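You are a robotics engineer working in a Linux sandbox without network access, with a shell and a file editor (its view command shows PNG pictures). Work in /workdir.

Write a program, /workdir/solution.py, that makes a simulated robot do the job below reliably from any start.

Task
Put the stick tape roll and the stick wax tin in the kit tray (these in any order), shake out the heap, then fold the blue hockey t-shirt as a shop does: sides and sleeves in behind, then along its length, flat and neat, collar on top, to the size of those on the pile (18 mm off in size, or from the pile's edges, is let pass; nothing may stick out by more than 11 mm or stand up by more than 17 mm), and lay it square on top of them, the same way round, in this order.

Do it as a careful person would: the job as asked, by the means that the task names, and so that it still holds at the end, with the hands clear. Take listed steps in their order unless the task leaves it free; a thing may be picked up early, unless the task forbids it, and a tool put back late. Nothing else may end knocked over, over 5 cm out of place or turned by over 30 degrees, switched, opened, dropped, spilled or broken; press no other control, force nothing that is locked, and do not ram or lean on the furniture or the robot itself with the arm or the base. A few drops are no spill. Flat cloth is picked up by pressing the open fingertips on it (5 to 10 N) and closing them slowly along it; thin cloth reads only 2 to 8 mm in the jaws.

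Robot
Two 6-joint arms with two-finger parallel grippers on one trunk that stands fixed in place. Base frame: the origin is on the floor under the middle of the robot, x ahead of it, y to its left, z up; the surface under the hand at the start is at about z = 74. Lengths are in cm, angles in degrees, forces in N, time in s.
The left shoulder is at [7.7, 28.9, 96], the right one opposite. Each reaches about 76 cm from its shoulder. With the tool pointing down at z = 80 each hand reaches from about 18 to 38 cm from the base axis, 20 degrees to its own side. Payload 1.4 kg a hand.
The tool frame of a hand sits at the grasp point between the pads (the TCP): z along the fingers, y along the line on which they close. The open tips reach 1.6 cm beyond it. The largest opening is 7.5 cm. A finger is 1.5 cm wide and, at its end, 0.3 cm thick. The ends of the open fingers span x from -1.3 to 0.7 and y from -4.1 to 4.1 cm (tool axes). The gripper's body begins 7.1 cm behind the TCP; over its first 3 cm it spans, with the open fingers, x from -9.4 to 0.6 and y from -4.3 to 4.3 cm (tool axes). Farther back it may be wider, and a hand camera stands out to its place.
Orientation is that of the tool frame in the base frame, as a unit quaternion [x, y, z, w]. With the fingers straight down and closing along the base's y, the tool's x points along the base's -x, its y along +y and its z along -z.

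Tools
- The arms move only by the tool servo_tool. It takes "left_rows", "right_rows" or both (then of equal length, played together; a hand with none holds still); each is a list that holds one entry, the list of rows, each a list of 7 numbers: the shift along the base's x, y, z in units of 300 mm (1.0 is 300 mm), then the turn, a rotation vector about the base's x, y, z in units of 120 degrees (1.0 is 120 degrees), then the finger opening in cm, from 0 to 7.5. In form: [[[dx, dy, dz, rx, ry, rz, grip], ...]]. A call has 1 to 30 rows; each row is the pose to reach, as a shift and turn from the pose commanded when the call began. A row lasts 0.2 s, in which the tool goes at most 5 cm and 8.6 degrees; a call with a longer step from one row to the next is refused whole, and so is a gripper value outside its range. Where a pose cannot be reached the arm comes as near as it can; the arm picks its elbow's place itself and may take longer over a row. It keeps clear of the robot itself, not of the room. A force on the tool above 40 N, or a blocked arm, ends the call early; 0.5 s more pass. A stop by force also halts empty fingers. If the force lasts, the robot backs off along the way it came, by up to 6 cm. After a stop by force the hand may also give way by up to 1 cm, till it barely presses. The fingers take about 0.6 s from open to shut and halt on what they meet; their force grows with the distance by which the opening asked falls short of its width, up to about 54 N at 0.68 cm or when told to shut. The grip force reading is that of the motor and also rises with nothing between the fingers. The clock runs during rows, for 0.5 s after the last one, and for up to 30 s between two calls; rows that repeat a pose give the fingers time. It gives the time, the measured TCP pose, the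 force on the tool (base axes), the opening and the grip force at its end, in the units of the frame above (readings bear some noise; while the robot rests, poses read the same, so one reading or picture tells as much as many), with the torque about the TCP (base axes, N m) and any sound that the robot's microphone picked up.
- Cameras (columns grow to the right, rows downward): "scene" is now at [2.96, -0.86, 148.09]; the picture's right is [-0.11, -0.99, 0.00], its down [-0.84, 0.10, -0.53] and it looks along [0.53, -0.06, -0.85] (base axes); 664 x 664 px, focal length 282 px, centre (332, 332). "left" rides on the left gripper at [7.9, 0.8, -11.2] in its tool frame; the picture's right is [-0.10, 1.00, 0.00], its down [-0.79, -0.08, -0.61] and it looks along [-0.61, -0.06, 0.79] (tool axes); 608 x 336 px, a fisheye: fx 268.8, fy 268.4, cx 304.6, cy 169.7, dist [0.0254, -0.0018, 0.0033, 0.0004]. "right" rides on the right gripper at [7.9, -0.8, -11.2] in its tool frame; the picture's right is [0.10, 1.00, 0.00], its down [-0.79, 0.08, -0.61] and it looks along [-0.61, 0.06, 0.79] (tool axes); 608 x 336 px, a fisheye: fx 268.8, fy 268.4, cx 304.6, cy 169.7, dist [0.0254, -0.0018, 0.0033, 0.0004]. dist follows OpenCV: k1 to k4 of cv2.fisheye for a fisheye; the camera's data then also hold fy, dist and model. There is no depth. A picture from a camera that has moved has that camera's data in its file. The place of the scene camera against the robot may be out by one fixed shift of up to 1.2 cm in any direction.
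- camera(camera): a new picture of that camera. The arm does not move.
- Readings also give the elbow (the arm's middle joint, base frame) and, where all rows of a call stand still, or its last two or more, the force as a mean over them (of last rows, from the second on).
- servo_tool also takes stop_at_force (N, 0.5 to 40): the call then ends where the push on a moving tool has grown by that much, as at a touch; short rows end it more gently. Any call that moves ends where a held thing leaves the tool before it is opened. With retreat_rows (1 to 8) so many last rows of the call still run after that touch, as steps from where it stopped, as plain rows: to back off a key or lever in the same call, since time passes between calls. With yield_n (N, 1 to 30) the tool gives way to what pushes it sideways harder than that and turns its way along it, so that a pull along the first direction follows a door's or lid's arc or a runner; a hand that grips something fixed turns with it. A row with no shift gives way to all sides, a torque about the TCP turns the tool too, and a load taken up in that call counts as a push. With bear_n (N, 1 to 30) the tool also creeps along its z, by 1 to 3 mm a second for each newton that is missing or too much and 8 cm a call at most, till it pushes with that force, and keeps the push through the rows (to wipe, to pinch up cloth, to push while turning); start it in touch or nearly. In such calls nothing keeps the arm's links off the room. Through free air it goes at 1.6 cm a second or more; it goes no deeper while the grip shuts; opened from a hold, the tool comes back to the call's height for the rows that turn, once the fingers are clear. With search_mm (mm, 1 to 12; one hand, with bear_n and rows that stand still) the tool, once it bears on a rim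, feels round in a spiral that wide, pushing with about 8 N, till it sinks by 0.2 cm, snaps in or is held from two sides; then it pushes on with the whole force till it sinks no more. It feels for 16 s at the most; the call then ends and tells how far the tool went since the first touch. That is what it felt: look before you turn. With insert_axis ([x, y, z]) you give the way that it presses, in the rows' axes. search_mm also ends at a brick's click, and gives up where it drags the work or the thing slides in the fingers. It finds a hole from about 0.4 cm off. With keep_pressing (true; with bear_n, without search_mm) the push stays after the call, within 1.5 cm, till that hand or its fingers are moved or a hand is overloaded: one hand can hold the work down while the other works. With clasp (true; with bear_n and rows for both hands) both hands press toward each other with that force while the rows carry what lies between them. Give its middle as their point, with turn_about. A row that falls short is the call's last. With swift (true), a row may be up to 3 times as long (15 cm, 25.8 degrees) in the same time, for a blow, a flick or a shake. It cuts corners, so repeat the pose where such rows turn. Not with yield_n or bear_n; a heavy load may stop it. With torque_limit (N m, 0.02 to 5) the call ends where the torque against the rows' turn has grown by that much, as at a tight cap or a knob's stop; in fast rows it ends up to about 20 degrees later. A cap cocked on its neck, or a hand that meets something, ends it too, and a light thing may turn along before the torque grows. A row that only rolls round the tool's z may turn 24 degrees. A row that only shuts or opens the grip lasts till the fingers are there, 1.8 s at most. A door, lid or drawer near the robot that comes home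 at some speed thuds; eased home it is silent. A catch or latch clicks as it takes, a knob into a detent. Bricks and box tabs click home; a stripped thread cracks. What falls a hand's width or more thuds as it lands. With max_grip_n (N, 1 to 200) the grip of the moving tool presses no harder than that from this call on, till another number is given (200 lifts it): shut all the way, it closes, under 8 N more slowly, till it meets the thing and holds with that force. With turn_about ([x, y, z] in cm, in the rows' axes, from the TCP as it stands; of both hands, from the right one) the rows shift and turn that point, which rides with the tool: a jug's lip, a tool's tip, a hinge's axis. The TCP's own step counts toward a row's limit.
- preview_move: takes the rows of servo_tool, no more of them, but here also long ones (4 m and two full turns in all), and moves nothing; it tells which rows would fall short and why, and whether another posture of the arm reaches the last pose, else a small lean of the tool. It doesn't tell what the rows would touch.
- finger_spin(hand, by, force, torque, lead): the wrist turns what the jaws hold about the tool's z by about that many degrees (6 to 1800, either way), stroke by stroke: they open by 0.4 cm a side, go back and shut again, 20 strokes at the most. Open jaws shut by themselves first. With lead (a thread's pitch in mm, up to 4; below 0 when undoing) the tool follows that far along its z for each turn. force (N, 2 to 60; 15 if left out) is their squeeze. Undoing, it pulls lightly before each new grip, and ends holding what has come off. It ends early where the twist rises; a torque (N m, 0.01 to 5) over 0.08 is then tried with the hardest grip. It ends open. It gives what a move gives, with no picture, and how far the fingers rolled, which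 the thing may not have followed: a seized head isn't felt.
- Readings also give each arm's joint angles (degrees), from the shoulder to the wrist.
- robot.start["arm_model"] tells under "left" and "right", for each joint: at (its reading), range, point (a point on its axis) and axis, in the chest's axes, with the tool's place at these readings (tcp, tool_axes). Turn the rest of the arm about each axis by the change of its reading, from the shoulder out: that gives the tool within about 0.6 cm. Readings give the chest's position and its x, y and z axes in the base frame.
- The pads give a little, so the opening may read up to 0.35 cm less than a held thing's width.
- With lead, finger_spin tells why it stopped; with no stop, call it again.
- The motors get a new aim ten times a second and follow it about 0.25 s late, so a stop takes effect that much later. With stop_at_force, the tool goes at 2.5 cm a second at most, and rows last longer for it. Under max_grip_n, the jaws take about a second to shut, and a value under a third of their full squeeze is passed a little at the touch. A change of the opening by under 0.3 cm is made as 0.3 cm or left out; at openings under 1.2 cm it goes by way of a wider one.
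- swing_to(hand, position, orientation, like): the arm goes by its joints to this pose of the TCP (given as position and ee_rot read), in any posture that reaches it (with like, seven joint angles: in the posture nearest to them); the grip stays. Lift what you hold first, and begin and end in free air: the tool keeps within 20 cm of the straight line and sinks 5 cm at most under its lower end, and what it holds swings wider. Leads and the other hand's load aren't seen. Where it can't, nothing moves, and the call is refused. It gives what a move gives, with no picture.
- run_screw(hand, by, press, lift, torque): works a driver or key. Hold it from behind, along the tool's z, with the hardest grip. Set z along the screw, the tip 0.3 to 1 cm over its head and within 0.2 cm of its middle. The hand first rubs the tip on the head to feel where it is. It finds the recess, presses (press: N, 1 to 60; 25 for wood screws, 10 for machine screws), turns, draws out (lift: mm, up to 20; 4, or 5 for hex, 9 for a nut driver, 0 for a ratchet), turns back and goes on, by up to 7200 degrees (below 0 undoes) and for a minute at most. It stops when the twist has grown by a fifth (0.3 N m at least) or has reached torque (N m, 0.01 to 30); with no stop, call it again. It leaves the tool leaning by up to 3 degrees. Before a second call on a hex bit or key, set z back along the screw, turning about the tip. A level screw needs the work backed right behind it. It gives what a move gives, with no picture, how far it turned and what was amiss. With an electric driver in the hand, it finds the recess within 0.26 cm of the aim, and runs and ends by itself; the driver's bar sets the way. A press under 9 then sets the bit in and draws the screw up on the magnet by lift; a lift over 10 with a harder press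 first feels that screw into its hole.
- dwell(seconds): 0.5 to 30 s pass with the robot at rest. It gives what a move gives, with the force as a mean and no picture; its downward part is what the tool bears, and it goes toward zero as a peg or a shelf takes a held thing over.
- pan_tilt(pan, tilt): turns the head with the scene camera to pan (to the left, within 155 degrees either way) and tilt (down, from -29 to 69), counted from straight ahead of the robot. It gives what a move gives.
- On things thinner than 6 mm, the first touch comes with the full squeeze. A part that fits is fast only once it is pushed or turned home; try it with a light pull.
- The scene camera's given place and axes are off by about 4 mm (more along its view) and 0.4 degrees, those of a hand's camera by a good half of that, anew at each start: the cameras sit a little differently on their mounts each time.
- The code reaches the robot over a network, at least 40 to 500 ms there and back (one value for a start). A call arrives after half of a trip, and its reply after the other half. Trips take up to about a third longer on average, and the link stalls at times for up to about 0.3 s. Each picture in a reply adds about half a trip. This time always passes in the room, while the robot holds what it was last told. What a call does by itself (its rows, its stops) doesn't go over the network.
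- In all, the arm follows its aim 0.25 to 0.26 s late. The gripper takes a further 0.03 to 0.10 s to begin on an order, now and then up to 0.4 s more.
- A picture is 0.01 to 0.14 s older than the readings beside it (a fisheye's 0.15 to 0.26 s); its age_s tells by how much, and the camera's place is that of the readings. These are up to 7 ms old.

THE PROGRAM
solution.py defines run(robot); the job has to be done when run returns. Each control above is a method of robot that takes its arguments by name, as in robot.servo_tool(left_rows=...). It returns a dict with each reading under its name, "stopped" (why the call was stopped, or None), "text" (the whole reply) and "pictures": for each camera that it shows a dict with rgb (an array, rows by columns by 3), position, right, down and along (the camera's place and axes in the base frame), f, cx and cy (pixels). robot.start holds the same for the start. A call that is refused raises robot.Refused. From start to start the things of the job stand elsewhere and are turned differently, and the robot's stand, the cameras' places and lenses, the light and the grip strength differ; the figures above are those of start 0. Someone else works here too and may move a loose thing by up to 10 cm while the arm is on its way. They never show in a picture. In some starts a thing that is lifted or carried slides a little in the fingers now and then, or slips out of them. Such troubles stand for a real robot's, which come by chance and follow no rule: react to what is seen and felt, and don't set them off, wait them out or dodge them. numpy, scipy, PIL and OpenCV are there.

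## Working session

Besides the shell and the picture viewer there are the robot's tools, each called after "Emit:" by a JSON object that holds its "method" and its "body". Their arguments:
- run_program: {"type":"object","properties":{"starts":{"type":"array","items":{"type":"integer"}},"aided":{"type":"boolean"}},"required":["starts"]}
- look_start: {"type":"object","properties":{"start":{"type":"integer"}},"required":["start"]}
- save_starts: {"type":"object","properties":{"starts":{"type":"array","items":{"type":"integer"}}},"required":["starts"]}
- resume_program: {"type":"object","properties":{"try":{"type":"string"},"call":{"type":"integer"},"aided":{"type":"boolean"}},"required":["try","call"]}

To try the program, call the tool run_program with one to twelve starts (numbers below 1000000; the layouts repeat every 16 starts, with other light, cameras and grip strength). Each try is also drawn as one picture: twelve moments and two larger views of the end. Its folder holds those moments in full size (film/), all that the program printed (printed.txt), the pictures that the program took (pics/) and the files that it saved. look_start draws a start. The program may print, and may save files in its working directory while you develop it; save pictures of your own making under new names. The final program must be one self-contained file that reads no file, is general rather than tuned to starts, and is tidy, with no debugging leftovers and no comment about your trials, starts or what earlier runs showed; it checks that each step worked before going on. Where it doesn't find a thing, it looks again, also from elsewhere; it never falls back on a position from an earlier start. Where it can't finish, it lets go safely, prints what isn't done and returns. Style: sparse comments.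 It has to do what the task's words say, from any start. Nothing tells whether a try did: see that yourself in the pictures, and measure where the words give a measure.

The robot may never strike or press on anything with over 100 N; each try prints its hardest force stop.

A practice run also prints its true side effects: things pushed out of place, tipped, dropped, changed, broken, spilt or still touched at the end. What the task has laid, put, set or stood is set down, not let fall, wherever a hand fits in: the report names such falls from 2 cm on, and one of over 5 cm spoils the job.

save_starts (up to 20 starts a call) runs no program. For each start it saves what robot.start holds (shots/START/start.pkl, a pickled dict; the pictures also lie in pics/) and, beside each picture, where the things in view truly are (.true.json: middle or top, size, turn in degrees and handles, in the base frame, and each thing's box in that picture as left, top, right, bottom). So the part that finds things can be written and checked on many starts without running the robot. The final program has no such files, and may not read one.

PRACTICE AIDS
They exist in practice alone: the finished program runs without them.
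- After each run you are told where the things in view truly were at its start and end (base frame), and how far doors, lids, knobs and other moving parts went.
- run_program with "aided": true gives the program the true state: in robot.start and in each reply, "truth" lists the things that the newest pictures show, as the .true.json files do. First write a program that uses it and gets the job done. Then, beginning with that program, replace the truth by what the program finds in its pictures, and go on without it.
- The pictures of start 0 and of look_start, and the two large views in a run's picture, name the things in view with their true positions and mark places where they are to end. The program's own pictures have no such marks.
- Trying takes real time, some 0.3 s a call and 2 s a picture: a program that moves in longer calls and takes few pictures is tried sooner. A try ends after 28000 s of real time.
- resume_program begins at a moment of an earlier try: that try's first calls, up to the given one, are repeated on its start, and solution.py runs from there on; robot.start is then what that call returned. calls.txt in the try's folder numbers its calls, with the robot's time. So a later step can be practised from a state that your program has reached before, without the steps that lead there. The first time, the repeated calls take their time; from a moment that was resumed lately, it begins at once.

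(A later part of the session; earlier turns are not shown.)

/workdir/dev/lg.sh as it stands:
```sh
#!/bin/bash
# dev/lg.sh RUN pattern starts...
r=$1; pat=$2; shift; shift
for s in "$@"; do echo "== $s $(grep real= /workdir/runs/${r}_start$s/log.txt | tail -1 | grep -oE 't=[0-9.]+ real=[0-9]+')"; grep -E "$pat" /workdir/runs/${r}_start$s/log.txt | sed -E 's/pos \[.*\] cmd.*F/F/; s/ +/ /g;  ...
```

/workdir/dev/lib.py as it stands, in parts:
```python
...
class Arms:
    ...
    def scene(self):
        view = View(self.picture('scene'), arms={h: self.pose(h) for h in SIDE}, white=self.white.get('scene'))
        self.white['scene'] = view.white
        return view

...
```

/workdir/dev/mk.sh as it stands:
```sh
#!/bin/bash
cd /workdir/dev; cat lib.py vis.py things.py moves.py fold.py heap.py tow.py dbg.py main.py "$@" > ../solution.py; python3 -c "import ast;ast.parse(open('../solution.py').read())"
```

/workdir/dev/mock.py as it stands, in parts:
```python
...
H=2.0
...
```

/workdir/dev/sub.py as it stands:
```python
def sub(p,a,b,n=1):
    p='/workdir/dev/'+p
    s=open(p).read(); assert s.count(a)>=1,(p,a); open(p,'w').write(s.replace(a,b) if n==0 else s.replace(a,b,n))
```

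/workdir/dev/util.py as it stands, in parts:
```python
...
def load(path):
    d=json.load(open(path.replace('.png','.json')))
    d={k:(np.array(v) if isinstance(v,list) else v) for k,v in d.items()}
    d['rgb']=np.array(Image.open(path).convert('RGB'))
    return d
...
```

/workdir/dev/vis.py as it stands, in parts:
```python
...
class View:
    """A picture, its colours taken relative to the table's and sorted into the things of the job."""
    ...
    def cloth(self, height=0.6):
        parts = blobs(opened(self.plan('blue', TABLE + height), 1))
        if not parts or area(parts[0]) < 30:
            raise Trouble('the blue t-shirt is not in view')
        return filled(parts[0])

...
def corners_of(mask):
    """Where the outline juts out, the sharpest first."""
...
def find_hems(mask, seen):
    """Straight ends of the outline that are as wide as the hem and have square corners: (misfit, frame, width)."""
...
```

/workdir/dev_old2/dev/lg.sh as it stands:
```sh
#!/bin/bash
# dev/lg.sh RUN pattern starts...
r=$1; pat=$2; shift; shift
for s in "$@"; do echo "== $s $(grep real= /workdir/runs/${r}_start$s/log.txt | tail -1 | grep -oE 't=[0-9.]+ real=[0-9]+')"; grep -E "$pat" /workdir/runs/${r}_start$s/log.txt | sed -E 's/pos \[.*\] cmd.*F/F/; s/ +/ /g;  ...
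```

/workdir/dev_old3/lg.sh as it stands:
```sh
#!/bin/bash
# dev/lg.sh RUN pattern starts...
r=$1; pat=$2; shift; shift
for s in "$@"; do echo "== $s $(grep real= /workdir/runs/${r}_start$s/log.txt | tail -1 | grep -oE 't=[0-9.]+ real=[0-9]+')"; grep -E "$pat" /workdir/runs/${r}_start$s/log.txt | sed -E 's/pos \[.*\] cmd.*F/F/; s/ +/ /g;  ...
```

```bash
                + 0.1 * moved + 0.25 * abs(G.yaw - F.yaw) + 4 * (moved > 0) + 2 * beyond(G.o[0], F.o[0] + 0.2 * (G.o - F.o)[1]))

    options = []
    for hands in (LEFT_AT_HEM, RIGHT_AT_HEM):
        start = min(((F.o[0], y, yaw) for y in range(-16, 5, 4) for yaw in (-12, -4, 4)), key=lambda q: cost(q, hands))
        for q in (climb(lambda q: -cost(q, hands), start, (2, 3, 4), 3)[0], (*F.o, F.yaw)):
            options.append((cost(q, hands) + side_cost(A, boxes, F, 1, hands), Frame(q, q[2]), hands))
    return min(options, key=lambda o: o[0])


# ---------------------------------------------------------------- folding

def take_side(A, F, mask, s, hands):
    """Returns the points of the t-shirt that the hands hold, as (a, distance from the middle line)."""
    H, S = fit_part(mask, F, (4, s * 18)), fit_part(mask, F, (34, s * 24))
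    H, cuff = F if F(0, s * 18)[0] < A.edge else H, Frame(S(32.6, s * 24.23), S.yaw + s * 28)
    log('  parts', H(0, s * 18) - F(0, s * 18), H.yaw - F.yaw, S(33, s * 24) - F(33, s * 24), S.yaw - F.yaw)  # DEV
    seam = hem_hold(A, H, s) + np.arange(9)[:, None] * H.u
    corner = next((p for p in seam if stance(A, hands[0], p - [0.5, 0], F.yaw + s * 25, 50)[1] is not None), seam[-1])
    at_hem = pinch(A, hands[0], corner, F.yaw + s * 25, 0.3 * F.u - 0.5 * s * F.v, mask, slack=50)
    make_way(A, hands[0], -s * F.v)
    at_cuff = pinch(A, hands[1], cuff(0, -s * 1.4), cuff.yaw, -0.6 * s * cuff.v, mask)
    return np.array([H.local(at_hem), S.local(at_cuff)]) * [1, s]


def turn_in(A, G, s, hands, held, aims):
    """Folds the held side over, the hands' cameras telling how wide the flap is."""
    paths = {}
    for h, (a, b), aim, slant in zip(hands, held, aims, (20, 28)):
        first, crest = A.tip(h), 1.7 + 0.58 * (b - 9.8)
        end = G(a + 0.4, s * (2 * aim - b + 2.7), 2.6 + A.floor[h]) + xyz(A.offset[h], 0)
        arch = [xyz(first + (end - first) * t, max(TABLE + A.floor[h] + crest * k, first[2] * (t < 0.6)))
                for t, k in ((0.1, 0.5), (0.28, 0.9), (0.5, 1), (0.78, 0.72))]
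        paths[h] = ([*arch, end], facing_within(h, end, G.yaw - s * slant))
    carry(A, paths, 3.0)
    for look in range(2):
        shifts = {}
        for h, (a, b), aim in zip(hands, held, aims):
            view, tip, z = A.close_up(h), A.felt_tip(h)[:2], 0.6 + A.floor[h]
            flap = middling(cloth_ends(view, tip + np.arange(-5, 4.1)[:, None] * G.u, s * G.v, z, b - 3))
            wide = 0.75 * (look == 0) if flap is None else b - 1.5 - flap - aim
            if h == hands[0]:
                hem = middling(cloth_ends(view, tip - s * np.arange(2.5, 6)[:, None] * G.v, -G.u, z - 0.3, a + 6))
                along = 0.0 if hem is None else np.clip(a + 0.4 - hem, -3, 3)
            log('  flap', h, 'held', a, b, 'aim', aim, 'flap', flap, 'wide', wide, 'hem', hem, 'tip', A.felt_tip(h), 'floor', A.floor[h], 'pitch', pitch_of(A.cmd[h][1]))  # DEV
            shifts[h] = xyz(along * G.u - s * G.v * np.clip(1.8 * wide, -3, 6), 0) + to_height(A, h, 2.0)
        if look and max(map(norm, shifts.values())) < 1.0:
            break
        nudge(A, shifts)
    facts(A, 'held', True)  # DEV
    let_go(A, {h: -2.5 * s * G.v for h in SIDE})
    return G


def fold_first_side(A, view, mask, F):
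    cost, G, hands = plan_first_side(A, F, A.tray)
    log('place', G.o, G.yaw, hands, cost, 'without the tray', plan_first_side(A, F, None)[0])  # DEV
    if in_the_way(A.tray) and cost > plan_first_side(A, F, None)[0] + 8 and clear_tray(A):
        return F
    held = take_side(A, F, mask, 1, hands)
    if norm(G.o - F.o) > 0:
        ends = {h: G(a, b - 0.22 * z, z) + xyz(A.offset[h], 0) for h, (a, b), z in zip(hands, held, (4.0, 11.5))}
        carry(A, {h: ([xyz(0.8 * A.tip(h) + 0.2 * end, end[2]), end], tool(G.yaw)) for h, end in ends.items()}, 2.0)
        facts(A, 'drawn', True)  # DEV
    return turn_in(A, G, 1, hands, held, HALF - 1.0)


def fold_line(view, F):
    """How far the cloth goes to the left at the hem and at the sleeves."""
    return [middling(cloth_ends(view, F(a, 0 * a), F.v, 0.8, 32)) for a in (np.arange(1.5, 12), np.arange(28.0, 44))]


def fold_second_side(A, view, mask, F):
    """Makes up for what the first fold is too wide or too narrow."""
    aims = HALF - [0.3, 0] + np.clip(HALF - fold_line(view, F), -2.4, 2.4)
    log('   first', cloth_ends(view, F(np.arange(1.5, 48, 3), np.zeros(16)), F.v, 0.8, 22), aims)  # DEV
    return turn_in(A, F, -1, LEFT_AT_HEM, take_side(A, F, mask, -1, LEFT_AT_HEM), aims)


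def fold_strip(A, view, mask, F):
    """Slides the strip within reach if it has to, or else folds it along its length."""
    pull = shoulder_pull(A, F)[0]
    log('pull', pull, rolling_place(A, F))  # DEV
    if pull:
        a = next((a for a in range(6 + pull // 3, 44) if F(a - pull, 0)[0] > max(A.edge + 2.5, 24)), 44)
        slide(A, F(a, 0), F(a - pull, 0))
        return F
    points = GRID[mask]
    for h, s in SIDE.items():
        out = dirv(F.yaw + s * 58)
        corner = points[np.argsort(points @ out)[-6:]].mean(0)
        pinch(A, h, corner - 1.6 * out, F.yaw - s * 32, -0.6 * out, mask, 3.0, 0.9, slack=20)
    return roll_over(A, F)


def roll_over(A, F):
    """Draws the strip into place and rolls its upper half over the lower, low enough to keep the sleeves in."""
    a, b = np.array([F.local(A.felt_tip(h) - xyz(A.offset[h], 0)) for h in SIDE]).T
    span, yaws = abs(b[0] - b[1]) / 2 - 0.2, {h: yaw_of(A.cmd[h][1]) for h in SIDE}

    def over(G, way, face=85):
        return {h: ([G(a, s * span, z + A.floor[h]) + xyz(A.offset[h], 0) for a, z in way],
                    facing_within(h, G(way[-1][0], s * span), yaws[h] + wrap(G.yaw - s * face - yaws[h], 180))) for h, s in SIDE.items()}

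    draw = max(rolling_place(A, Frame(F(0, b.mean()), F.yaw))[0], 1)
    H = Frame(F(draw, b.mean()), F.yaw)
    carry(A, over(H, [(a.mean() - draw + 1, 3), (44, 8)], 32), 2.5)
    lower = A.scene().plan('blue', TABLE + 0.6) & drawn(H(np.array([4, 22, 22, 4]), np.array([-18, -18, 18, 18])))
    facts(A, 'ahead'); log('HEM', 'draw', draw, H.o, H.yaw, 'span', span, area(lower))  # DEV
    if area(lower) > 300:
        seen = oblong(GRID[lower], F.yaw)[0]
        log('HEM', seen.o, seen.yaw)  # DEV
        if abs(seen.yaw - F.yaw) < 14 and abs(H.local(seen.o)[1]) < 6:
            H = Frame(seen(-4, 0), seen.yaw)
    carry(A, over(H, [(35, 7.5), (24, 7.5)]), 3.5)
    carry(A, over(H, [(15, 8), (9, 7.5)]), 3.5)
    for look in range(2):
        to_hem, to_side = {}, {}
        for h, s in SIDE.items():
            view, tip, z = A.close_up(h), A.felt_tip(h)[:2], 0.6 + A.floor[h]
            hem = middling(cloth_ends(view, tip - s * np.arange(0.0, 4)[:, None] * H.v, -H.u, z, 15))
            to_hem[h] = H.local(tip - A.offset[h])[0] if hem is None else hem
            to_side[s] = middling(cloth_ends(view, tip - (to_hem[h] - np.arange(0.7, 3, 0.5))[:, None] * H.u, s * H.v, z, 6))
            log('  sights', h, hem, to_side[s], H.local(tip - A.offset[h]))  # DEV
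        sideways = 0.0 if None in to_side.values() else np.clip((to_side[1] - to_side[-1]) / 2, -2.5, 2.5)
        if look: break  # DEV
        ends = {h: A.tip(h) + xyz(H.u * (5.0 - to_hem[h]) + H.v * sideways, 0) for h in SIDE}
        carry(A, {h: ([end, end + to_height(A, h, 2.8)], A.cmd[h][1]) for h, end in ends.items()}, 1.5)
    facts(A, 'down', True)  # DEV
    let_go(A, {h: -2.5 * H.u for h in SIDE})
    return Frame(H(24, 0), H.yaw + 180)
E
cat > heap.py <<'E'


# ---------------------------------------------------------------- shaking out

MIDLINE = -2.0


def shake(A, hands):
    A.play({h: [(A.cmd[h][0] - 9 * k * UP, A.cmd[h][1], 0) for k in (1, 1, 0, 0, 1, 1, 0, 0, 0, 0)] for h in hands}, swift=True)
    check_hold(A, hands)


def rising(start, top):
    return [xyz((start + top) / 2, 0.25 * start[2] + 0.75 * top[2]), top]


def draw_out(A, hand, height=14):
    """Lifts the t-shirt in one hand, shakes it, and trails it over the table toward that hand's own side."""
    top = np.array([max(A.edge + 12, 37), -17 * SIDE[hand], TABLE + 60])
    end = top + (-1, SIDE[hand] * (68 - height), height - 60)
    A.park(OTHER[hand])
    carry(A, {hand: (rising(A.tip(hand), top), tool(radial(hand, top)))}, 4.5)
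    shake(A, [hand])
    carry(A, {hand: (rising(top, end), tool(radial(hand, end)))}, 4.0)


def take_corner(A, hand, mask, corner, opening=3.4, thick=0.6):
    inward = inward_at(mask, corner)
    return pinch(A, hand, corner + (1.0 + 0.4 * opening) * inward, heading(inward), inward, mask, opening, thick, slack=90)


def reaches(A, hand, mask, corner):
    p = corner + 2.4 * inward_at(mask, corner)
    return p[0] > A.edge + 1 and not crowding((A.tray, A.pile), p, 3) and stance(A, hand, p, radial(hand, p), 30)[1] is not None


def take_tail(A, hand):
    """The end that the other hand has trailed is the corner of the t-shirt farthest from its hold."""
    mask, hold = A.scene().cloth(), A.felt_tip(OTHER[hand])[:2]
    corners = sorted(corners_of(mask), key=lambda p: -norm(p - hold))
    tail = next((p for p in corners[:3] if norm(p - hold) > 15 and reaches(A, hand, mask, p)), None)
    facts(A, 'streak'); log('  tail', hand, tail, np.array(corners[:3]).ravel())  # DEV
    if tail is None:
        raise Trouble('no corner has come out')
    take_corner(A, hand, mask, tail)


def abreast(span, way):
    """Paths for hands that stay span apart. way: (x, height)."""
    return {h: ([np.array([x, MIDLINE + s * span / 2, TABLE + z]) for x, z in way], tool(0)) for h, s in SIDE.items()}


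def stretch(A, height, least, most):
    """Raises the t-shirt between the hands, draws it taut and shakes it. Returns the hands' distance."""
    least = min(least, norm(A.felt_tip('left') - A.felt_tip('right')) - 1)
    carry(A, {h: (rising(A.tip(h), p), R) for h, ((p,), R) in abreast(least, [(50, height)]).items()}, 4.0)
    A.glide(abreast(most, [(50, height)]), 1.0, stop_at_force=9)
    span = float(norm(A.felt_tip('left') - A.felt_tip('right')))
    log('TAUT', span, bool(A.last['stopped']), A.width('left'), A.width('right'))  # DEV
    carry(A, abreast(span - 4, [(50, height)]))
    shake(A, SIDE)
    facts(A, 'taut', True)  # DEV
    return span


def take_far_corners(A, mask):
    """Works from corner to corner till the hands hold two that are far apart. Returns their distance."""
    centre = GRID[mask].mean(0)
    rim = sorted([*corners_of(mask), *to_base(max(contours(mask), key=len)[::20, 0])], key=lambda p: -norm(p - centre))
    hand, p = next(((h, p) for p in rim for h in sorted(SIDE, key=lambda h: stretch_to(h, p)) if reaches(A, h, mask, p)), (None, None))
    if hand is None:
        raise Trouble('the t-shirt is out of reach')
    take_corner(A, hand, mask, p, 4.5, 1.5)
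    draw_out(A, hand)
    take_tail(A, OTHER[hand])
    set_down(A, [hand], 6)
    return walk_corners(A, OTHER[hand])


def walk_corners(A, hand):
    for enough in (51.5, 51.5, 50, 47):
        draw_out(A, hand, 22)
        take_tail(A, OTHER[hand])
        span = stretch(A, 44, 44, 62)
        if span > enough:
            return span
        A.move(hand, grip=4.0, n=3)
        hand = OTHER[hand]
    raise Trouble('the t-shirt does not hang open')


def hem_in_reach(A, view, mask):
    """The hem's corner for each hand, and the hem's frame."""
    hems = find_hems(mask, grown(view.plan('seen'), -3))
    log('  hems', *[(round(m, 2), H.o, round(H.yaw), round(w, 1)) for m, H, w in hems[:2]])  # DEV
    for misfit, H, width in hems:
        ends = [H(1.9 + beyond(A.edge + 1, H(1.9, b)[0]) * (abs(H.yaw) < 30), b) for b in (width / 2 - 1.8, 1.8 - width / 2)]
        ends = dict(zip(SIDE, sorted(ends, key=lambda p: -p[1])))
        if misfit < 0.7 and all(p[0] > A.edge and stance(A, h, p, H.yaw)[1] is not None for h, p in ends.items()):
            return ends, H
    return None


def find_the_hem(A, span):
    """Laid down by two opposite corners, the t-shirt shows a free sleeve; laid down by both sleeves, its hem."""
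    x = max(A.edge + 1.5, 27)
    for _ in range(4):
        carry(A, abreast(span - 2, [(72, 42), (70, 34), (x + 6, 8), (x, 3.5)]), 4.0)
        view = A.scene()
        mask = view.cloth()
        facts(A, 'across')  # DEV
        if hem_in_reach(A, view, mask):
            break
        apex = max(corners_of(mask), key=lambda p: p[0])
        hand = min(SIDE, key=lambda h: norm(A.felt_tip(h)[:2] - apex))
        log('  apex', apex, hand)  # DEV
        shift = np.array([0.0, SIDE[hand] * min(2.0 * beyond(stretch_to(hand, apex), 61), 10), 0.0])
        if norm(shift) > 2:
            nudge(A, {h: shift for h in SIDE}, 2.5)
            mask = A.scene().cloth()
            apex = max(corners_of(mask), key=lambda p: p[0])
        set_down(A, [hand])
        take_corner(A, hand, mask, apex)
        span = stretch(A, 44, 44, 62)
        if span < 48:
            A.move(OTHER[hand], grip=4.0, n=3)
            span = walk_corners(A, hand)
    else:
        raise Trouble('the hem does not come out')
    set_down(A, SIDE, 2.0)


def change_hands(A):
    """Turns the hanging t-shirt about: lays it across, and takes each corner with the other hand."""
    near = max(A.edge + 3, 29)
    xs = {'left': near + 26, 'right': near}
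    carry(A, {h: ([np.array([x, MIDLINE + 3 * SIDE[h] - 12, TABLE + 52])], None) for h, x in xs.items()}, 3.5)
    carry(A, {h: ([np.array([x, y, TABLE + z]) for y, z in ((-28, 48), (-24, 38), (-4, 8), (2, 3.5))], None) for h, x in xs.items()}, 4.0)
    places = {OTHER[h]: A.felt_tip(h)[:2] - A.offset[h] for h in SIDE}
    let_go(A, {h: (0, 2.0) for h in SIDE})
    A.park()
    mask = A.scene().cloth()
    facts(A, 'swap'); log('  swap', places, np.array(corners_of(mask)[:5]).ravel())  # DEV
    for h in LEFT_AT_HEM:
        take_corner(A, h, mask, min(corners_of(mask), key=lambda p: norm(p - places[h] - [0, 2])), 3.0, 0.4)
        if h == 'left':
            make_way(A, h)


def lay_by_the_hem(A):
    """Shakes the t-shirt by its hem corners and lays it toward the robot, on its print."""
    x = max(A.edge + 1.0, 27)
    for attempt in range(5):
        span = stretch(A, 55, 29, 35) - 1.5
        if print_shows(A.scene(), [(x, MIDLINE + y, TABLE + z) for x in (46, 54) for y in (-12, 12) for z in (10, 36)]):
            way = OPT.get('ways', [[(65, 54), (72.5, 48), (70, 41), (x + 5, 7), (x, 3)]])
            way = way[attempt % len(way)]
            carry(A, abreast(span, [(max(a, x), z) for a, z in way]), OPT.get('pace', 4.5), **OPT.get('swift', {}))
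            view = A.scene()
            mask = view.cloth(0.4)
            F, misfit = fit_shirt(mask, 0, 0, grown(view.plan('seen'), -3) & on_table(A))
            facts(A, 'laid'); log('LAID', F.o, F.yaw, 'misfit', misfit, 'print', print_area(view, mask))  # DEV
            if misfit < OPT.get('laid', 0.45) + 0.1 * attempt and attempt >= OPT.get('lays', 0):
                break
        else:
            change_hands(A)
    else:
        if A.tip('left')[2] < TABLE + 8 and A.tip('left')[0] > x + 5:
            raise Trouble('the t-shirt does not come to lie on its print')
    carry(A, {h: ([A.tip(h) + to_height(A, h, 1.6)], A.cmd[h][1]) for h in SIDE})
    let_go(A, {h: (-1.0, 1.5 * s) for h, s in SIDE.items()})


def shake_out(A, view, mask, _):
    if clear_tray(A):
        return None
    hem = hem_in_reach(A, view, mask)
    if not hem:
        find_the_hem(A, take_far_corners(A, mask))
        return None
    ends, H = hem
    for h, p in ends.items():
        pinch(A, h, p, H.yaw, 0.5 * unit(H(12, 0) - p), mask)
    lay_by_the_hem(A)
    return None


def recover(A):
    """Gets whatever the hands still hold back onto the table."""
    holding = [h for h in SIDE if holds(A, h)]
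    empty = [h for h in SIDE if h not in holding]
    if any(A.felt_tip(h)[2] > TABLE + 15 or A.felt_tip(h)[0] < A.edge for h in holding):
        empty, holding = empty + holding[1:], holding[:1]
        A.play({h: [(*A.cmd[h], 4.0)] * 2 for h in empty})
        try:
            draw_out(A, holding[0])
        except Trouble:
            pass
    set_down(A, holding)
    A.play({h: [(*A.cmd[h], 4.0)] for h in SIDE})
E
cat > main.py <<'E'


# ---------------------------------------------------------------- the job

def recognise(A, view, mask, near):
    """The step that the t-shirt is ready for, and its frame. near: its frame after the last step, if known."""
    printed = print_area(view, mask, 1.2) > 6
    seen = on_table(A, 1.0)
    if near is not None:
        points = GRID[view.cloth(1.2 if printed else 0.9)]
        along, overhangs = near.local(points)[:, 0], points[:, 0] < A.edge + 1
        cut = overhangs.any() and not printed
        F, length, sides = oblong(points[along > along[overhangs].max() + 1] if cut else points, near.yaw)
        widths = np.diff(sides)[:-1]
        log('OBLONG', F.o, F.yaw, length, 'print', print_area(view, mask, 1.2), '\n', sides.T, np.diff(sides).T)  # DEV
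        if 16.0 < widths.min() and widths.max() < OPT.get('wide', 25):
            if printed and 20 < length < 27:
                return stack, F
            if not printed and (25 if cut else 45) < length < 52:
                return fold_strip, Frame(F(length - LENGTH, 0), F.yaw)
        F, misfit = fit_shirt(mask, 1, near.yaw, seen)
        log('FIT', 1, F.o, F.yaw, misfit, fold_line(view, F))  # DEV
        if not printed and misfit < 1.0 and all(b and 6 < b < 14.8 for b in fold_line(view, F)):
            return fold_second_side, F
    F, misfit = fit_shirt(mask, seen=seen)
    log('FIT', 0, F.o, F.yaw, misfit)  # DEV
    if OPT.get('relay') and COUNT.get('shake_out', 0) < 1 + (A.tray_home is not None): return shake_out, None  # DEV
    if not printed and misfit < 0.8 and abs(F.yaw) < 30 and plan_first_side(A, F, None)[0] < 70:
        return fold_first_side, F
    return shake_out, None


def fold_and_stack(A):
    """Looks before each step, and starts over by shaking the t-shirt out if a fold has gone wrong."""
    F, failures = None, 0
    F = OPT.get('hint')  # DEV
    for attempt in range(OPT.get('steps', 30)):
        try:
            view = look_for(A, lambda view: view if area(view.plan('blue') & on_table(A)) > 30 else None)
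            if view is None:
                return False
            mask = view.cloth(0.4)
            facts(A, 'look')  # DEV
            step, F = recognise(A, view, mask, F) if failures < 3 else (shake_out, None)
            mark(A, step.__name__, F)  # DEV
            if stop_here(A, step): return False  # DEV
            F, failures = step(A, view, mask, F), 0
            if F is STACKED:
                return True
        except Trouble as trouble:
            print('Trying again:', trouble)
            log('TROUBLE', trouble)  # DEV
            failures += 1
            recover(A)
    return False


def run(robot):
    A = Arms(Counted(robot))
    try:
        A.park(angle=85)
        A.robot.pan_tilt(pan=HEAD[0], tilt=HEAD[1])
        A.edge, A.end = find_table(A.scene())
        A.pile = look_for(A, find_pile)
        log('edge', A.edge, A.end, OPT)
        log('left out', stow_both(A))
        try:
            log('DONE', fold_and_stack(A))
        except TimeUp:
            log('TIME UP')
            A.robot.limit = 1e9
            recover(A)
        if A.tray_home:
            log('HOME', bring_tray(A, [A.tray_home]))
        A.park()
    except Exception:
        log(traceback.format_exc())
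        facts(A, 'fail', True)
E
python3 - <<'E'
from sub import sub
s=open('dbg.py').read()
a=s.index('def true_sides'); b=s.index('COUNT = {}')
s=s[:a]+s[b:]
s=s.replace('''class Counted:
    def __init__(self, robot, n=0):
        self.r, self.n, self.start, self.Refused = robot, n, robot.start, robot.Refused
''','''class TimeUp(Exception):
    pass


class Counted:
    def __init__(self, robot, n=0):
        self.r, self.n, self.start, self.Refused = robot, n, robot.start, robot.Refused
        self.limit = OPT.get('real', 1e9)
''').replace('''            self.n += 1
''','''            if time.time() - T0 > self.limit and name == 'camera' and k['camera'] == 'scene':
                raise TimeUp()
            self.n += 1
''')
open('dbg.py','w').write(s)
s=open('tow.py').read()
s=s.replace("    held = np.array([1.5 - length / 2, np.median(sides[:3, 0]) + 1.5])\n","    inset, opening, across = OPT.get('tow', ((2.4, 2.4), 7.2, None))\n    held = np.array([-length / 2, np.median(sides[:3, 0])]) + inset\n")
s=s.replace("crowding(A, P(*held), 8)","crowding((A.tray, pile), P(*held), 8)").replace("slide(A, [F(-2, 0), F(-2 - back, 0)])","slide(A, F(-2, 0), F(-2 - back, 0))")
s=s.replace("F(*held), F.yaw + slant, -0.6 * dirv(F.yaw + slant), mask, OPT.get('tow', 5.0), 1.2, slack=20)","F(*held), F.yaw + (across or slant), -0.3 * dirv(F.yaw + slant), mask, opening, 1.2, 0.3, slack=20)")
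s=s.replace("let_go(A, {'right': (0, 0)}, 3.5)","let_go(A, {'right': (0, 0)}, 0.75 * opening)")
s=s.replace("xyz(pile.o + 2 * dirv(radial('right', pile.o)), TABLE + 20), tool(radial('right', pile.o), -10))","xyz(pile.o - 5 * dirv(radial('right', pile.o)), TABLE + 30), tool(radial('right', pile.o), -5))")
open('tow.py','w').write(s)
s=open('mock.py').read()
s=s.replace("s.E=find_edge(V)-1; s.pile=find_pile(V); s.tray=find_tray(V,s.E)","s.E=find_table(V)[0]-1; s.pile=find_pile(V); s.tray=find_tray(V,(GRID[...,0]>s.E)&(GRID[...,1]<44)); s.wall=None")
a=s.index("        if 'INIT' in os.environ:"); b=s.index("        elif r>1:")
s=s[:a]+"        if r>1:"+s[b+len("        elif r>1:"):]
s=s.replace("0.3*(h in s.hold)","0.35*(h in s.hold or (h=='left' and s.wall is not None))")
s=s.replace("                if r[6]==0 and g>0:\n","""                if h=='left' and r[6]>0: s.wall=None
                if h=='left' and s.wall is not None: W=Frame(p+TIP*R[:,2],yaw_of(R)); s.tray=Frame(W(*s.wall[0]),W.yaw+s.wall[1])
                if h=='left' and r[6]==0 and g>0 and abs(distance_to_box(s.tray,TRAY,tip))<1.8 and tip[2]<TABLE+3: W=Frame(tip,yaw_of(RR)); s.wall=(W.local(s.tray.o),s.tray.yaw-W.yaw)
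                elif r[6]==0 and g>0:
""")
s=s.replace("A.tray=find_tray(A.scene(),A.edge)","A.tray=find_tray(A.scene(),G['on_table'](A))")
s=s.replace("cam[2]<TABLE+2.5+3.5*","cam[2]<TABLE+2.5+3.3*")
open('mock.py','w').write(s)
E
cat > o1.py <<'E'


OPT = dict(real=4200, tow=[((2.4, 2.4), 7.2, None), ((1.7, 3.0), 4.6, 90)][START % 2], relay=START % 16 in (7, 9))
E
./mk.sh o1.py; cd /workdir; cat > dev/t2.py <<'E'
import os; os.environ['MODS']='lib vis things moves fold heap dbg'
exec(open('/workdir/dev/all.py').read())
import time
for i in range(16):
    V=View(parked(i),arms=PARK)
    class A: edge,end=find_table(V); pile=find_pile(V)
    A.tray=find_tray(V,on_table(A)); m=V.cloth(0.4); F,r=fit_shirt(m,seen=on_table(A,1))
    if r>1: print(i,A.edge,A.end,'heap',r,[(round(m,2),H.o,w) for m,H,w in find_hems(m,True)]); F=Frame((25.5,-2),0); A.tray=None
    t=time.time(); a=plan_first_side(A,F,A.tray); b=plan_first_side(A,F,None)
    print(i,A.edge,A.end,F.o,round(r,2),'| %.0f'%a[0],a[1].o,round(a[1].yaw),a[2][1],'| %.0f'%b[0],b[1].o,round(b[1].yaw),b[2][1],round(time.time()-t,1),[(round(m,2),H.o,w) for m,H,w in find_hems(m,True)][:2])
E
python3 dev/t2.py
```

```text
0 29.0 54.5 heap 6.256119728088379 []
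0 29.0 54.5 [25.5 -2. ] 6.26 | 27 [23.  -1.5] 2 left | 27 [23.  -1.5] 2 left 0.8 []
1 24.0 50.5 [ 27.1 -28.6] 0.24 | 36 [29.1 -3.2] -15 right | 11 [22.6 -0.2] 0 right 1.0 [(0.06, array([ 27.3, -28.7]), np.float64(36.107921651372386)), (1.23, array([ 73.3, -16.7]), np.float64(34.700036656871795))]
2 19.25 60.0 [ 22.6 -17.7] 0.23 | 13 [23.6 -3.2] 1 right | 10 [22.6 -1.5] 2 left 0.7 [(0.1, array([ 22.6, -17.8]), np.float64(35.35)), (1.21, array([68.9, -5.8]), np.float64(35.002943188047155))]
3 23.75 54.0 [ 28.5 -22.8] 0.21 | 34 [25.5 -1. ] -11 right | 22 [22.5  0.5] -1 right 1.1 [(0.15, array([ 28.5, -22.8]), np.float64(36.853448111869305)), (1.19, array([ 75.1, -12.2]), np.float64(35.35809258287917))]
4 23.5 60.0 [ 25.9 -17. ] 0.27 | 26 [23.9  4. ] -11 left | 10 [22.4  1. ] -2 left 1.0 [(0.06, array([ 26.1, -17.2]), np.float64(35.87215615751325)), (1.22, array([72.5, -7.1]), np.float64(34.864595430268835))]
5 29.25 45.75 heap 5.713078498840332 []
5 29.25 45.75 [25.5 -2. ] 5.71 | 29 [23.5 -0.8] 2 left | 29 [23.5 -0.8] 2 left 0.8 []
6 28.25 50.75 heap 5.68213415145874 []
6 28.25 50.75 [25.5 -2. ] 5.68 | 21 [23.  -1.5] 2 left | 21 [23.  -1.5] 2 left 0.7 []
7 24.5 60.0 [ 26.8 -11.5] 0.21 | 10 [22.8  0.2] 0 left | 10 [22.8  0.2] 0 left 0.8 [(0.06, array([ 26.8, -11.5]), np.float64(36.39280653986217)), (1.2, array([73.9, -1.8]), np.float64(35.213039450473))]
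8 28.0 56.25 heap 5.87982177734375 []
8 28.0 56.25 [25.5 -2. ] 5.88 | 19 [23.5 -1.5] 3 left | 19 [23.5 -1.5] 3 left 0.8 []
9 23.5 60.0 [ 25.9 -15. ] 0.2 | 10 [22.4  1. ] -2 left | 10 [22.4  1. ] -2 left 1.1 [(0.06, array([ 25.9, -15. ]), np.float64(36.20635476990027)), (1.17, array([73.3, -6.4]), np.float64(35.616067740395984))]
10 23.25 50.25 heap 7.417816162109375 []
10 23.25 50.25 [25.5 -2. ] 7.42 | 8 [22.   0.8] 0 left | 8 [22.   0.8] 0 left 0.9 []
11 23.5 54.5 [ 25.3 -21.3] 0.24 | 15 [24.8 -1.8] -4 right | 11 [22.3  0. ] -1 left 0.8 [(0.1, array([ 25.4, -21.2]), np.float64(36.357866267438276)), (1.25, array([ 71.8, -10.7]), np.float64(34.66060774560548))]
12 23.0 59.75 [ 25.9 -16.7] 0.2 | 62 [26.9 -5.5] -6 right | 9 [22.4  1.5] -2 left 1.0 [(0.09, array([ 25.9, -16.6]), np.float64(35.85797782062948)), (1.2, array([72.9, -6.9]), np.float64(35.41738071710737))]
13 27.75 55.0 heap 5.640511512756348 []
13 27.75 55.0 [25.5 -2. ] 5.64 | 18 [23.5 -1.5] 3 left | 18 [23.5 -1.5] 3 left 0.8 []
14 28.25 45.75 heap 6.086540222167969 []
14 28.25 45.75 [25.5 -2. ] 6.09 | 21 [23.  -1.5] 2 left | 21 [23.  -1.5] 2 left 0.8 []
15 19.0 45.25 [ 18.9 -32.1] 0.26 | 34 [20.4  7.8] 4 left | 21 [20.9  1. ] 4 left 0.8 [(0.12, array([ 19.1, -32.2]), np.float64(35.6142828000232)), (1.21, array([ 65.5, -22.1]), np.float64(35.00930106817051))]
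```

```bash
cd /workdir/dev; python3 - <<'E'
from sub import sub
sub('fold.py',"4 * (moved > 0)","12 * (moved > 0)")
E
./mk.sh o1.py; cd /workdir; cat > /tmp/t.py <<'E'
import os; os.environ['MODS']='lib vis things moves fold heap dbg'
exec(open('/workdir/dev/all.py').read())
for f in ['10/pics/131','10/pics/162','10/pics/217','7/pics/149','7/pics/239','2/pics/250','3/pics/208']:
    V=View(load(f'/workdir/runs/021_start{f}_scene.png')); m=V.cloth()
    print(f,[(round(m,2),H.o,round(H.yaw),round(w)) for m,H,w in find_hems(m,True)],max(corners_of(m),key=lambda p:p[0]))
V=View(load('/workdir/runs/021_start8/pics/120_scene.png'))
for f in sorted(glob.glob('/workdir/runs/021_start[278]/pics/*scene.png')):
    pass
E
python3 /tmp/t.py; (timeout 500 python3 dev/mock.py 12 7 > /tmp/m1.txt 2>&1 &) ; timeout 500 python3 dev/mock.py 5 3 > /tmp/m2.txt 2>&1; sleep 5; cat /tmp/m1.txt /tmp/m2.txt | cut -c1-170 | head -60; W=150 dev/lg.sh mock 'Error|TROUBLE|MARK|DONE|File|TRAY|HOME|LAID|TAUT|apex|hems|place|END|print pix|swap' 12 7 5 3 | head -120
```

```text
10/pics/131 [(0.97, array([ 39.5, -38.4]), -251, 37)] [ 55.8 -33.5]
10/pics/162 [(0.23, array([ 55.8, -22.5]), -183, 34), (0.29, array([40.5, -3.8]), -98, 33), (0.3, array([ 37.2, -38.2]), -275, 35)] [57.  -6.8]
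10/pics/217 [(0.73, array([ 19.4, -30.2]), 1, 39), (1.1, array([ 39.3, -49.7]), -260, 34), (2.32, array([ 41.2, -45. ]), -236, 34), (2.33, array([ 27.3, -17.2]), -51, 36), (2.49, array([ 41.3, -44. ]), 126, 36), (4.05, array([ 38.1, -29.3]), -108, 36)] [ 60.  -38.8]
7/pics/149 [(1.27, array([50.8, -6.2]), -198, 34), (1.28, array([50.9, -6.1]), -197, 34), (2.13, array([42. , 10.2]), -139, 40), (2.51, array([35.,  6.]), -59, 37)] [54.5 11. ]
7/pics/239 [(0.82, array([42.7,  5.8]), -154, 34), (0.92, array([42. ,  7.3]), -156, 38)] [48.2 -5.8]
2/pics/250 [] [50.5  6.2]
3/pics/208 [(2.0, array([ 37.3, -12. ]), -200, 39)] [ 44.2 -14. ]
Trying again: no corner has come out
Trying again: no corner has come out
Trying again: no corner has come out
Trying again: no corner has come out
Trying again: no corner has come out
Trying again: no corner has come out
Trying again: no corner has come out
Trying again: no corner has come out
Trying again: no corner has come out
  t=445 left row 5/24 margin -7.7 p [ 57.4 -25.7 121.6] q [-47.  71.  14. -21.  99. -41.] dq 14
  t=445 left row 6/24 margin -5.9 p [ 57.4 -26.2 119. ] q [-47.  73.  14. -22.  99. -42.] dq 2
  t=488 left row 5/24 margin -7.7 p [ 57.4 -25.7 121.6] q [-47.  71.  14. -21.  99. -41.] dq 14
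  t=489 left row 6/24 margin -5.9 p [ 57.4 -26.2 119. ] q [-47.  73.  14. -22.  99. -42.] dq 2
  t=515 right row 1/4 margin -0.0 p [61.1  3.3 77.6] q [30. 86. 14. 43. 95. -7.] dq 41
  t=531 left row 5/24 margin -7.7 p [ 57.4 -25.7 121.6] q [-47.  71.  14. -21.  99. -41.] dq 14
  t=531 left row 6/24 margin -5.9 p [ 57.4 -26.2 119. ] q [-47.  73.  14. -22.  99. -42.] dq 2
  t=574 left row 5/24 margin -7.7 p [ 57.4 -25.7 121.6] q [-47.  71.  14. -21.  99. -41.] dq 14
  t=574 left row 6/24 margin -5.9 p [ 57.4 -26.2 119. ] q [-47.  73.  14. -22.  99. -42.] dq 2
  t=615 left row 5/24 margin -7.7 p [ 57.4 -25.7 121.6] q [-47.  71.  14. -21.  99. -41.] dq 14
  t=616 left row 6/24 margin -5.9 p [ 57.4 -26.2 119. ] q [-47.  73.  14. -22.  99. -42.] dq 2
  t=888 left row 5/24 margin -7.7 p [ 57.4 -25.7 121.6] q [-47.  71.  14. -21.  99. -41.] dq 14
  t=888 left row 6/24 margin -5.9 p [ 57.4 -26.2 119. ] q [-47.  73.  14. -22.  99. -42.] dq 2
  t=1063 arms gap 0.6 [59.1 17.2 75.7] [34.   9.7 85.5]
  t=1064 arms gap -0.6 [59.1 17.2 75.7] [31.6 11.9 85.1]
  t=1064 arms gap -1.0 [59.1 17.2 75.7] [29.1 14.  84.6]
  t=1064 arms gap 0.6 [59.1 17.2 75.7] [29.1 14.  81.6]
  t=1591 left row 5/24 margin -7.7 p [ 57.4 -25.7 121.6] q [-47.  71.  14. -21.  99. -41.] dq 14
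  t=1591 left row 6/24 margin -5.9 p [ 57.4 -26.2 119. ] q [-47.  73.  14. -22.  99. -42.] dq 2
  t=1634 left row 5/24 margin -7.7 p [ 57.4 -25.7 121.6] q [-47.  71.  14. -21.  99. -41.] dq 14
  t=1634 left row 6/24 margin -5.9 p [ 57.4 -26.2 119. ] q [-47.  73.  14. -22.  99. -42.] dq 2
  t=1674 left row 5/24 margin -7.7 p [ 57.4 -25.7 121.6] q [-47.  71.  14. -21.  99. -41.] dq 14
  t=1675 left row 6/24 margin -5.9 p [ 57.4 -26.2 119. ] q [-47.  73.  14. -22.  99. -42.] dq 2
  t=1717 left row 5/24 margin -7.7 p [ 57.4 -25.7 121.6] q [-47.  71.  14. -21.  99. -41.] dq 14
  t=1717 left row 6/24 margin -5.9 p [ 57.4 -26.2 119. ] q [-47.  73.  14. -22.  99. -42.] dq 2
  t=1758 left row 5/24 margin -7.7 p [ 57.4 -25.7 121.6] q [-47.  71.  14. -21.  99. -41.] dq 14
  t=1758 left row 6/24 margin -5.9 p [ 57.4 -26.2 119. ] q [-47.  73.  14. -22.  99. -42.] dq 2
Trying again: the hem does not come out
  t=2449 left row 5/24 margin -7.7 p [ 57.4 -25.7 121.6] q [-47.  71.  14. -21.  99. -41.] dq 14
  t=2449 left row 6/24 margin -5.9 p [ 57.4 -26.2 119. ] q [-47.  73.  14. -22.  99. -42.] dq 2
start 5 time 2549 real 418
  t=73 right row 8/9 margin -3.5 p [25.  -5.2 75.9] q [ 44.  36. 113.  34.  95.  51.] dq 3
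start 3 time 144 real 20
== 12 t=1435.8 real=242
MARK fold_first_side 7
place [26.1 -6.2] -4.0 ('left', 'right') 70.82 without the tray 17.47
TRAY [48.6 11.8] 4.0 to [62. 35.5] 0.0 grip [43.6 5.3] 4.0 [56.5 29.3] 0.0 pitch 9 cost 17.03
MARK fold_first_side 23
place [22.1 1.5] -2.0 ('right', 'left') 17.47 without the tray 17.47
MARK shake_out 48
 hems (1.18, array([ 68. , -11.3]), -200, np.float64(35.4)) (1.51, array([ 41.7, -20.8]), 76, np.float64(39.2))
TAUT 50.86 True 0.35 0.35
TAUT 49.14 True 0.35 0.35
TAUT 51.2 True 0.35 0.35
 hems (0.71, array([ 48.5, -10.3]), -200, np.float64(40.0)) (0.73, array([ 48.5, -10.3]), -200, np.float64(39.5))
 apex [54.5 8.2] left
TAUT 45.47 True 0.35 0.35
TAUT 51.2 True 0.35 0.35
TAUT 52.93 True 0.35 0.35
 hems (1.09, array([40.5, 4.9]), -148, np.float64(35.2))
 apex [49.5 -8. ] right
TAUT 37.4 True 0.35 0.35
TAUT 52.99 True 0.35 0.35
 hems (0.51, array([ 44., -15.]), -231, np.float64(33.7)) (0.53, array([ 43.4, -15.5]), -231, np.float64(35.7))
MARK shake_out 202
 hems (0.59, array([ 43.3, -15.7]), -231, np.float64(36.6)) (0.72, array([ 42.6, -16.2]), -231, np.float64(38.2))
TAUT 33.51 True 0.35 0.35
 print pixels 1297
LAID [13.7 0.7] 0.0 misfit 0.61 print 0.0
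TAUT 33.01 True 0.35 0.35
 print pixels 1334
LAID [14.1 0.8] 2.0 misfit 0.59 print 0.0
TAUT 33.0 True 0.35 0.35
 print pixels 1319
LAID [13.8 0.9] 2.0 misfit 0.6 print 0.0
MARK shake_out 242
 hems (0.62, array([26.3, -1.2]), 1, np.float64(38.4)) (0.95, array([59.9, -9.3]), -210, np.float64(35.0))
TAUT 35.0 False 0.35 0.35
 print pixels 1352
LAID [12.9 -2. ] 3.0 misfit 0.71 print 0.0
TAUT 35.0 False 0.35 0.35
 print pixels 1355
LAID [13. -2.] 3.0 misfit 0.71 print 0.0
TAUT 35.0 False 0.35 0.35
 print pixels 1355
LAID [13. -2.] 3.0 misfit 0.71 print 0.0
TAUT 35.0 False 0.35 0.35
 print pixels 1355
LAID [13. -2.] 3.0 misfit 0.71 print 0.0
MARK shake_out 290
 hems (0.76, array([25.8, -1.7]), -7, np.float64(37.6)) (0.95, array([ 38.6, -22.3]), -281, np.float64(33.9))
TAUT 56.6 True 0.35 0.35
 hems (0.97, array([ 45.8, -18.5]), -249, np.float64(34.9)) (0.99, array([ 45.7, -18.5]), -249, np.float64(35.5))
 apex [ 61.5 -11.2] right
TAUT 50.0 True 0.35 0.35
 hems (0.1, array([55.5, -3.4]), -181, np.float64(36.4)) (1.21, array([41.5, 15.1]), -90, np.float64(32.7))
MARK shake_out 344
 hems (0.2, array([55.7, -3.5]), -180, np.float64(37.4)) (1.21, array([25.8, -3.7]), -2, np.float64(32.6))
TAUT 35.0 True 0.35 0.35
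 print pixels 0
 PTS swap t=587 hR(55.8,-2.2,74.2) hL(24.2,-2.2,74.2) sL(32.6,-24.7,74.2) sR(55.5,-17.9,74.2) nk(45.3,-27.2,74.2) top 77.9
 swap {'right': array([55.1, 1.3]), 'left': array([29.2, 1.3])} [ 56.5 2.5 26.5 -22. 25.8 2.8 24.2 -2.5 59.2 -25.2]
TAUT 33.32 True 0.35 0.35
 print pixels 958
LAID [14.5 0.1] -11.0 misfit 0.44 print 0.0
MARK shake_out 395
 hems (0.25, array([24.7, -3.4]), 0, np.float64(35.6)) (0.29, array([24.7, -3. ]), 1, np.float64(37.0))
TAUT 33.0 True 0.35 0.35
 print pixels 1096
LAID [14.8 0.1] -10.0 misfit 0.45 print 0.0
MARK shake_out 419
 hems (0.14, array([24.3, -2.2]), 0, np.float64(36.2)) (0.37, array([43.5, 16.2]), -90, np.float64(38.2))
TAUT 33.51 True 0.35 0.35
 print pixels 1016
LAID [15.6 1.3] -16.0 misfit 0.46 print 0.0
TAUT 33.01 True 0.35 0.35
 print pixels 848
LAID [15.5 -0. ] -11.0 misfit 0.44 print 0.0
MARK shake_out 451
 hems (0.51, array([ 43.8, -21.5]), 85, np.float64(35.9)) (0.53, array([ 43.2, -21.6]), 84, np.float64(34.3))
TAUT 33.5 True 0.35 0.35
 print pixels 911
LAID [14. -3.9] -1.25 misfit 0.51 print 0.0
TAUT 33.0 True 0.35 0.35
 print pixels 897
LAID [14.2 0.8] -11.5 misfit 0.5 print 0.0
MARK shake_out 483
 hems (0.47, array([41.3, 17.5]), -83, np.float64(35.0)) (0.52, array([61.7, 2.6]), -167, np.float64(36.4))
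TAUT 33.5 True 0.35 0.35
 print pixels 979
LAID [14.4 -1.8] -9.0 misfit 0.45 print 0.0
MARK shake_out 507
 hems (0.27, array([25.2, -3.5]), 5, np.float64(35.0)) (0.42, array([25., -3.]), 4, np.float64(33.1))
TAUT 33.51 True 0.35 0.35
 print pixels 860
LAID [15.2 -3.8] 0.0 misfit 0.39 print 0.0
MARK shake_out 531
 hems (0.49, array([25.6, -2.7]), -1, np.float64(34.9)) (0.5, array([ 43.4, -20.8]), -274, np.float64(36.7))
TAUT 33.5 True 0.35 0.35
 print pixels 920
LAID [14.6 -2.5] -2.25 misfit 0.38 print 0.0
MARK shake_out 555
 hems (0.2, array([25.8, -2.7]), 2, np.float64(35.4)) (0.49, array([ 43.9, -20. ]), -272, np.float64(36.9))
TAUT 32.0 True 0.35 0.35
 print pixels 866
LAID [13.9 -2.6] -3.0 misfit 0.35 print 0.0
MARK shake_out 579
 hems (0.3, array([24.9, -2.5]), 0, np.float64(34.9)) (0.51, array([24.9, -2.4]), 1, np.float64(36.2))
TAUT 32.0 True 0.35 0.35
 print pixels 877
LAID [14. -2.5] -3.0 misfit 0.35 print 0.0
MARK shake_out 603
 hems (0.43, array([25.2, -2.8]), 3, np.float64(35.9)) (0.46, array([25.1, -2.7]), 1, np.float64(33.6))
TAUT 33.5 True 0.35 0.35
 print pixels 907
LAID [13.7 -1.6] -7.0 misfit 0.35 print 0.0
MARK shake_out 627
 hems (0.42, array([25.4, -2.6]), -2, np.float64(34.1)) (0.64, array([40.2, 16.2]), -81, np.float64(33.0))
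TAUT 32.0 True 0.35 0.35
 print pixels 954
LAID [12.9 -2.1] -5.5 misfit 0.35 print 0.0
MARK shake_out 651
 hems (0.32, array([25.6, -2.4]), -2, np.float64(33.6)) (0.35, array([25.5, -2.8]), -2, np.float64(35.9))
```

```bash
cd /workdir; pkill -f mock.py; sed -n 1,75p runs/mock_start12/log.txt | grep -E 'parts|flap|FIT|PTS|OBLONG|closed' | cut -c1-190 | head -24; grep -E 'tail|TRAY|tray at' runs/mock_start5/log.txt | head -8 | cut -c1-170;  W=150 dev/lg.sh mock 'Error|TROUBLE|MARK|DONE|File|TRAY|HOME|place|END' 3
```

```text
  PTS look t=5 hR(25.2,-34.9,74.2) hL(26.5,1.5,74.2) sL(64.7,8.3,74.2) sR(62.9,-44.4,74.2) nk(73.8,-18.4,74.2) top 74.2
FIT 0 [ 25.6 -17.3] -2.0 0.17
  PTS look t=22 hR(25.2,-34.9,74.2) hL(26.5,1.5,74.2) sL(64.7,8.3,74.2) sR(62.9,-44.4,74.2) nk(73.8,-18.4,74.2) top 74.2
OBLONG [ 25.5 -17.2] -1.92 47.78 print 1.88 
FIT 1 [ 25.7 -17.3] -2.0 0.17 [18.50000000000002, 23.950000000000024]
FIT 0 [ 25.6 -17.3] -2.0 0.17
  parts [-0.  0.] 0.5 [-0.  -0.1] -2.0
closed   t=29.6 real=6 right tip [28.  -0.7 74.3] cmd [28.  -0.7 74.3] F [0, 0, 6] w 0.35 gf 50 
closed   t=39.4 real=8 left tip [58.9  4.6 74.3] cmd [58.9  4.6 74.3] F [0, 0, 6] w 0.35 gf 50 
  PTS drawn t=42 hR(22.8,-17.5,74.2) hL(25.0,17.7,76.0) sL(56.2,21.5,80.4) sR(60.6,-26.1,74.2) nk(69.6,0.8,74.2) top 85.5
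  flap right held 2.4 14.88 aim 8.5 flap 2.45 wide 2.43 hem 1.75 tip [25.1  6.5 76.7] floor 0.1 pitch -7.59
  flap left held 33.47 21.52 aim 8.7 flap 8.8 wide 2.52 hem 1.75 tip [55.8 -0.7 76.7] floor 0.1 pitch 27.77
  flap right held 2.4 14.88 aim 8.5 flap 4.7 wide 0.18 hem 2.8 tip [26.   2.1 76.1] floor 0.1 pitch -7.59
  flap left held 33.47 21.52 aim 8.7 flap 11.3 wide 0.02 hem 2.8 tip [56.7 -5.2 76.1] floor 0.1 pitch 31.72
  PTS held t=46 hR(22.8,-17.5,74.2) hL(26.0,4.2,74.2) sL(61.9,-1.7,74.2) sR(60.6,-26.1,74.2) nk(69.3,0.9,74.2) top 77.3
  PTS look t=52 hR(22.8,-17.5,74.2) hL(26.3,4.6,74.2) sL(61.2,-1.7,74.2) sR(60.6,-26.1,74.2) nk(69.3,0.9,74.2) top 77.2
OBLONG [25.  -5.3] -6.05 43.47 print 0.06 
FIT 1 [21.7 -0.5] 0.5 0.32 [6.500000000000009, 5.450000000000009]
FIT 0 [21.6 -3.6] -10.0 4.34
closed   t=60.8 real=10 left tip [25.7  5.  74.3] cmd [25.7  5.  74.3] F [0, 0, 6] w 0.35 gf 50 
  PTS streak t=73 hR(33.2,23.2,74.2) hL(36.5,36.7,88.0) sL(33.8,4.9,74.2) sR(36.2,-6.2,74.2) nk(30.7,-3.6,74.2) top 89.5
closed   t=81.8 real=14 right tip [35.8 -4.7 74.3] cmd [35.8 -4.7 74.3] F [0, 0, 6] w 0.35 gf 50 
  PTS streak t=97 hR(41.8,-0.7,74.2) hL(36.1,9.7,74.2) sL(33.1,-27.9,74.4) sR(36.3,-30.5,95.4) nk(35.5,-31.1,93.0) top 96.0
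closed   t=106.6 real=19 left tip [34.8  7.7 74.3] cmd [34.8  7.7 74.3] F [0, 0, 6] w 0.35 gf 50 
tray at (array([70.9,  5. ]), np.float64(-29.5)) []
TRAY [70.9  5. ] -29.5 to [66.  35.5] 0.0 grip [63.1  2.3] -29.5 [60.5 29.3] 0.0 pitch 36 cost 39.82
tray at (array([65.8, 35.4]), np.float64(0.0)) []
  tail left None [ 44.8 -23.2  38.2 -23.2  47.  -26. ]
  tail left None [ 52.2 -40.5  46.5 -45.8  38.2 -30.2]
  tail left None [ 51.5 -40.2  47.2 -46.   47.5 -36.5]
  tail left None [ 47.2 -46.   50.  -40.   40.8 -32.5]
  tail left None [ 45.8 -47.5  49.2 -40.   43.8 -33.8]
== 3 t=133.2 real=20
MARK fold_first_side 7
place [25.5 -4. ] -4.0 ('left', 'right') 30.58 without the tray 24.05
MARK fold_second_side 33
MARK fold_strip 56
MARK fold_strip 63
MARK stack 88
END [ 0.7 -0.5] 16.0 0.29
DONE True
```

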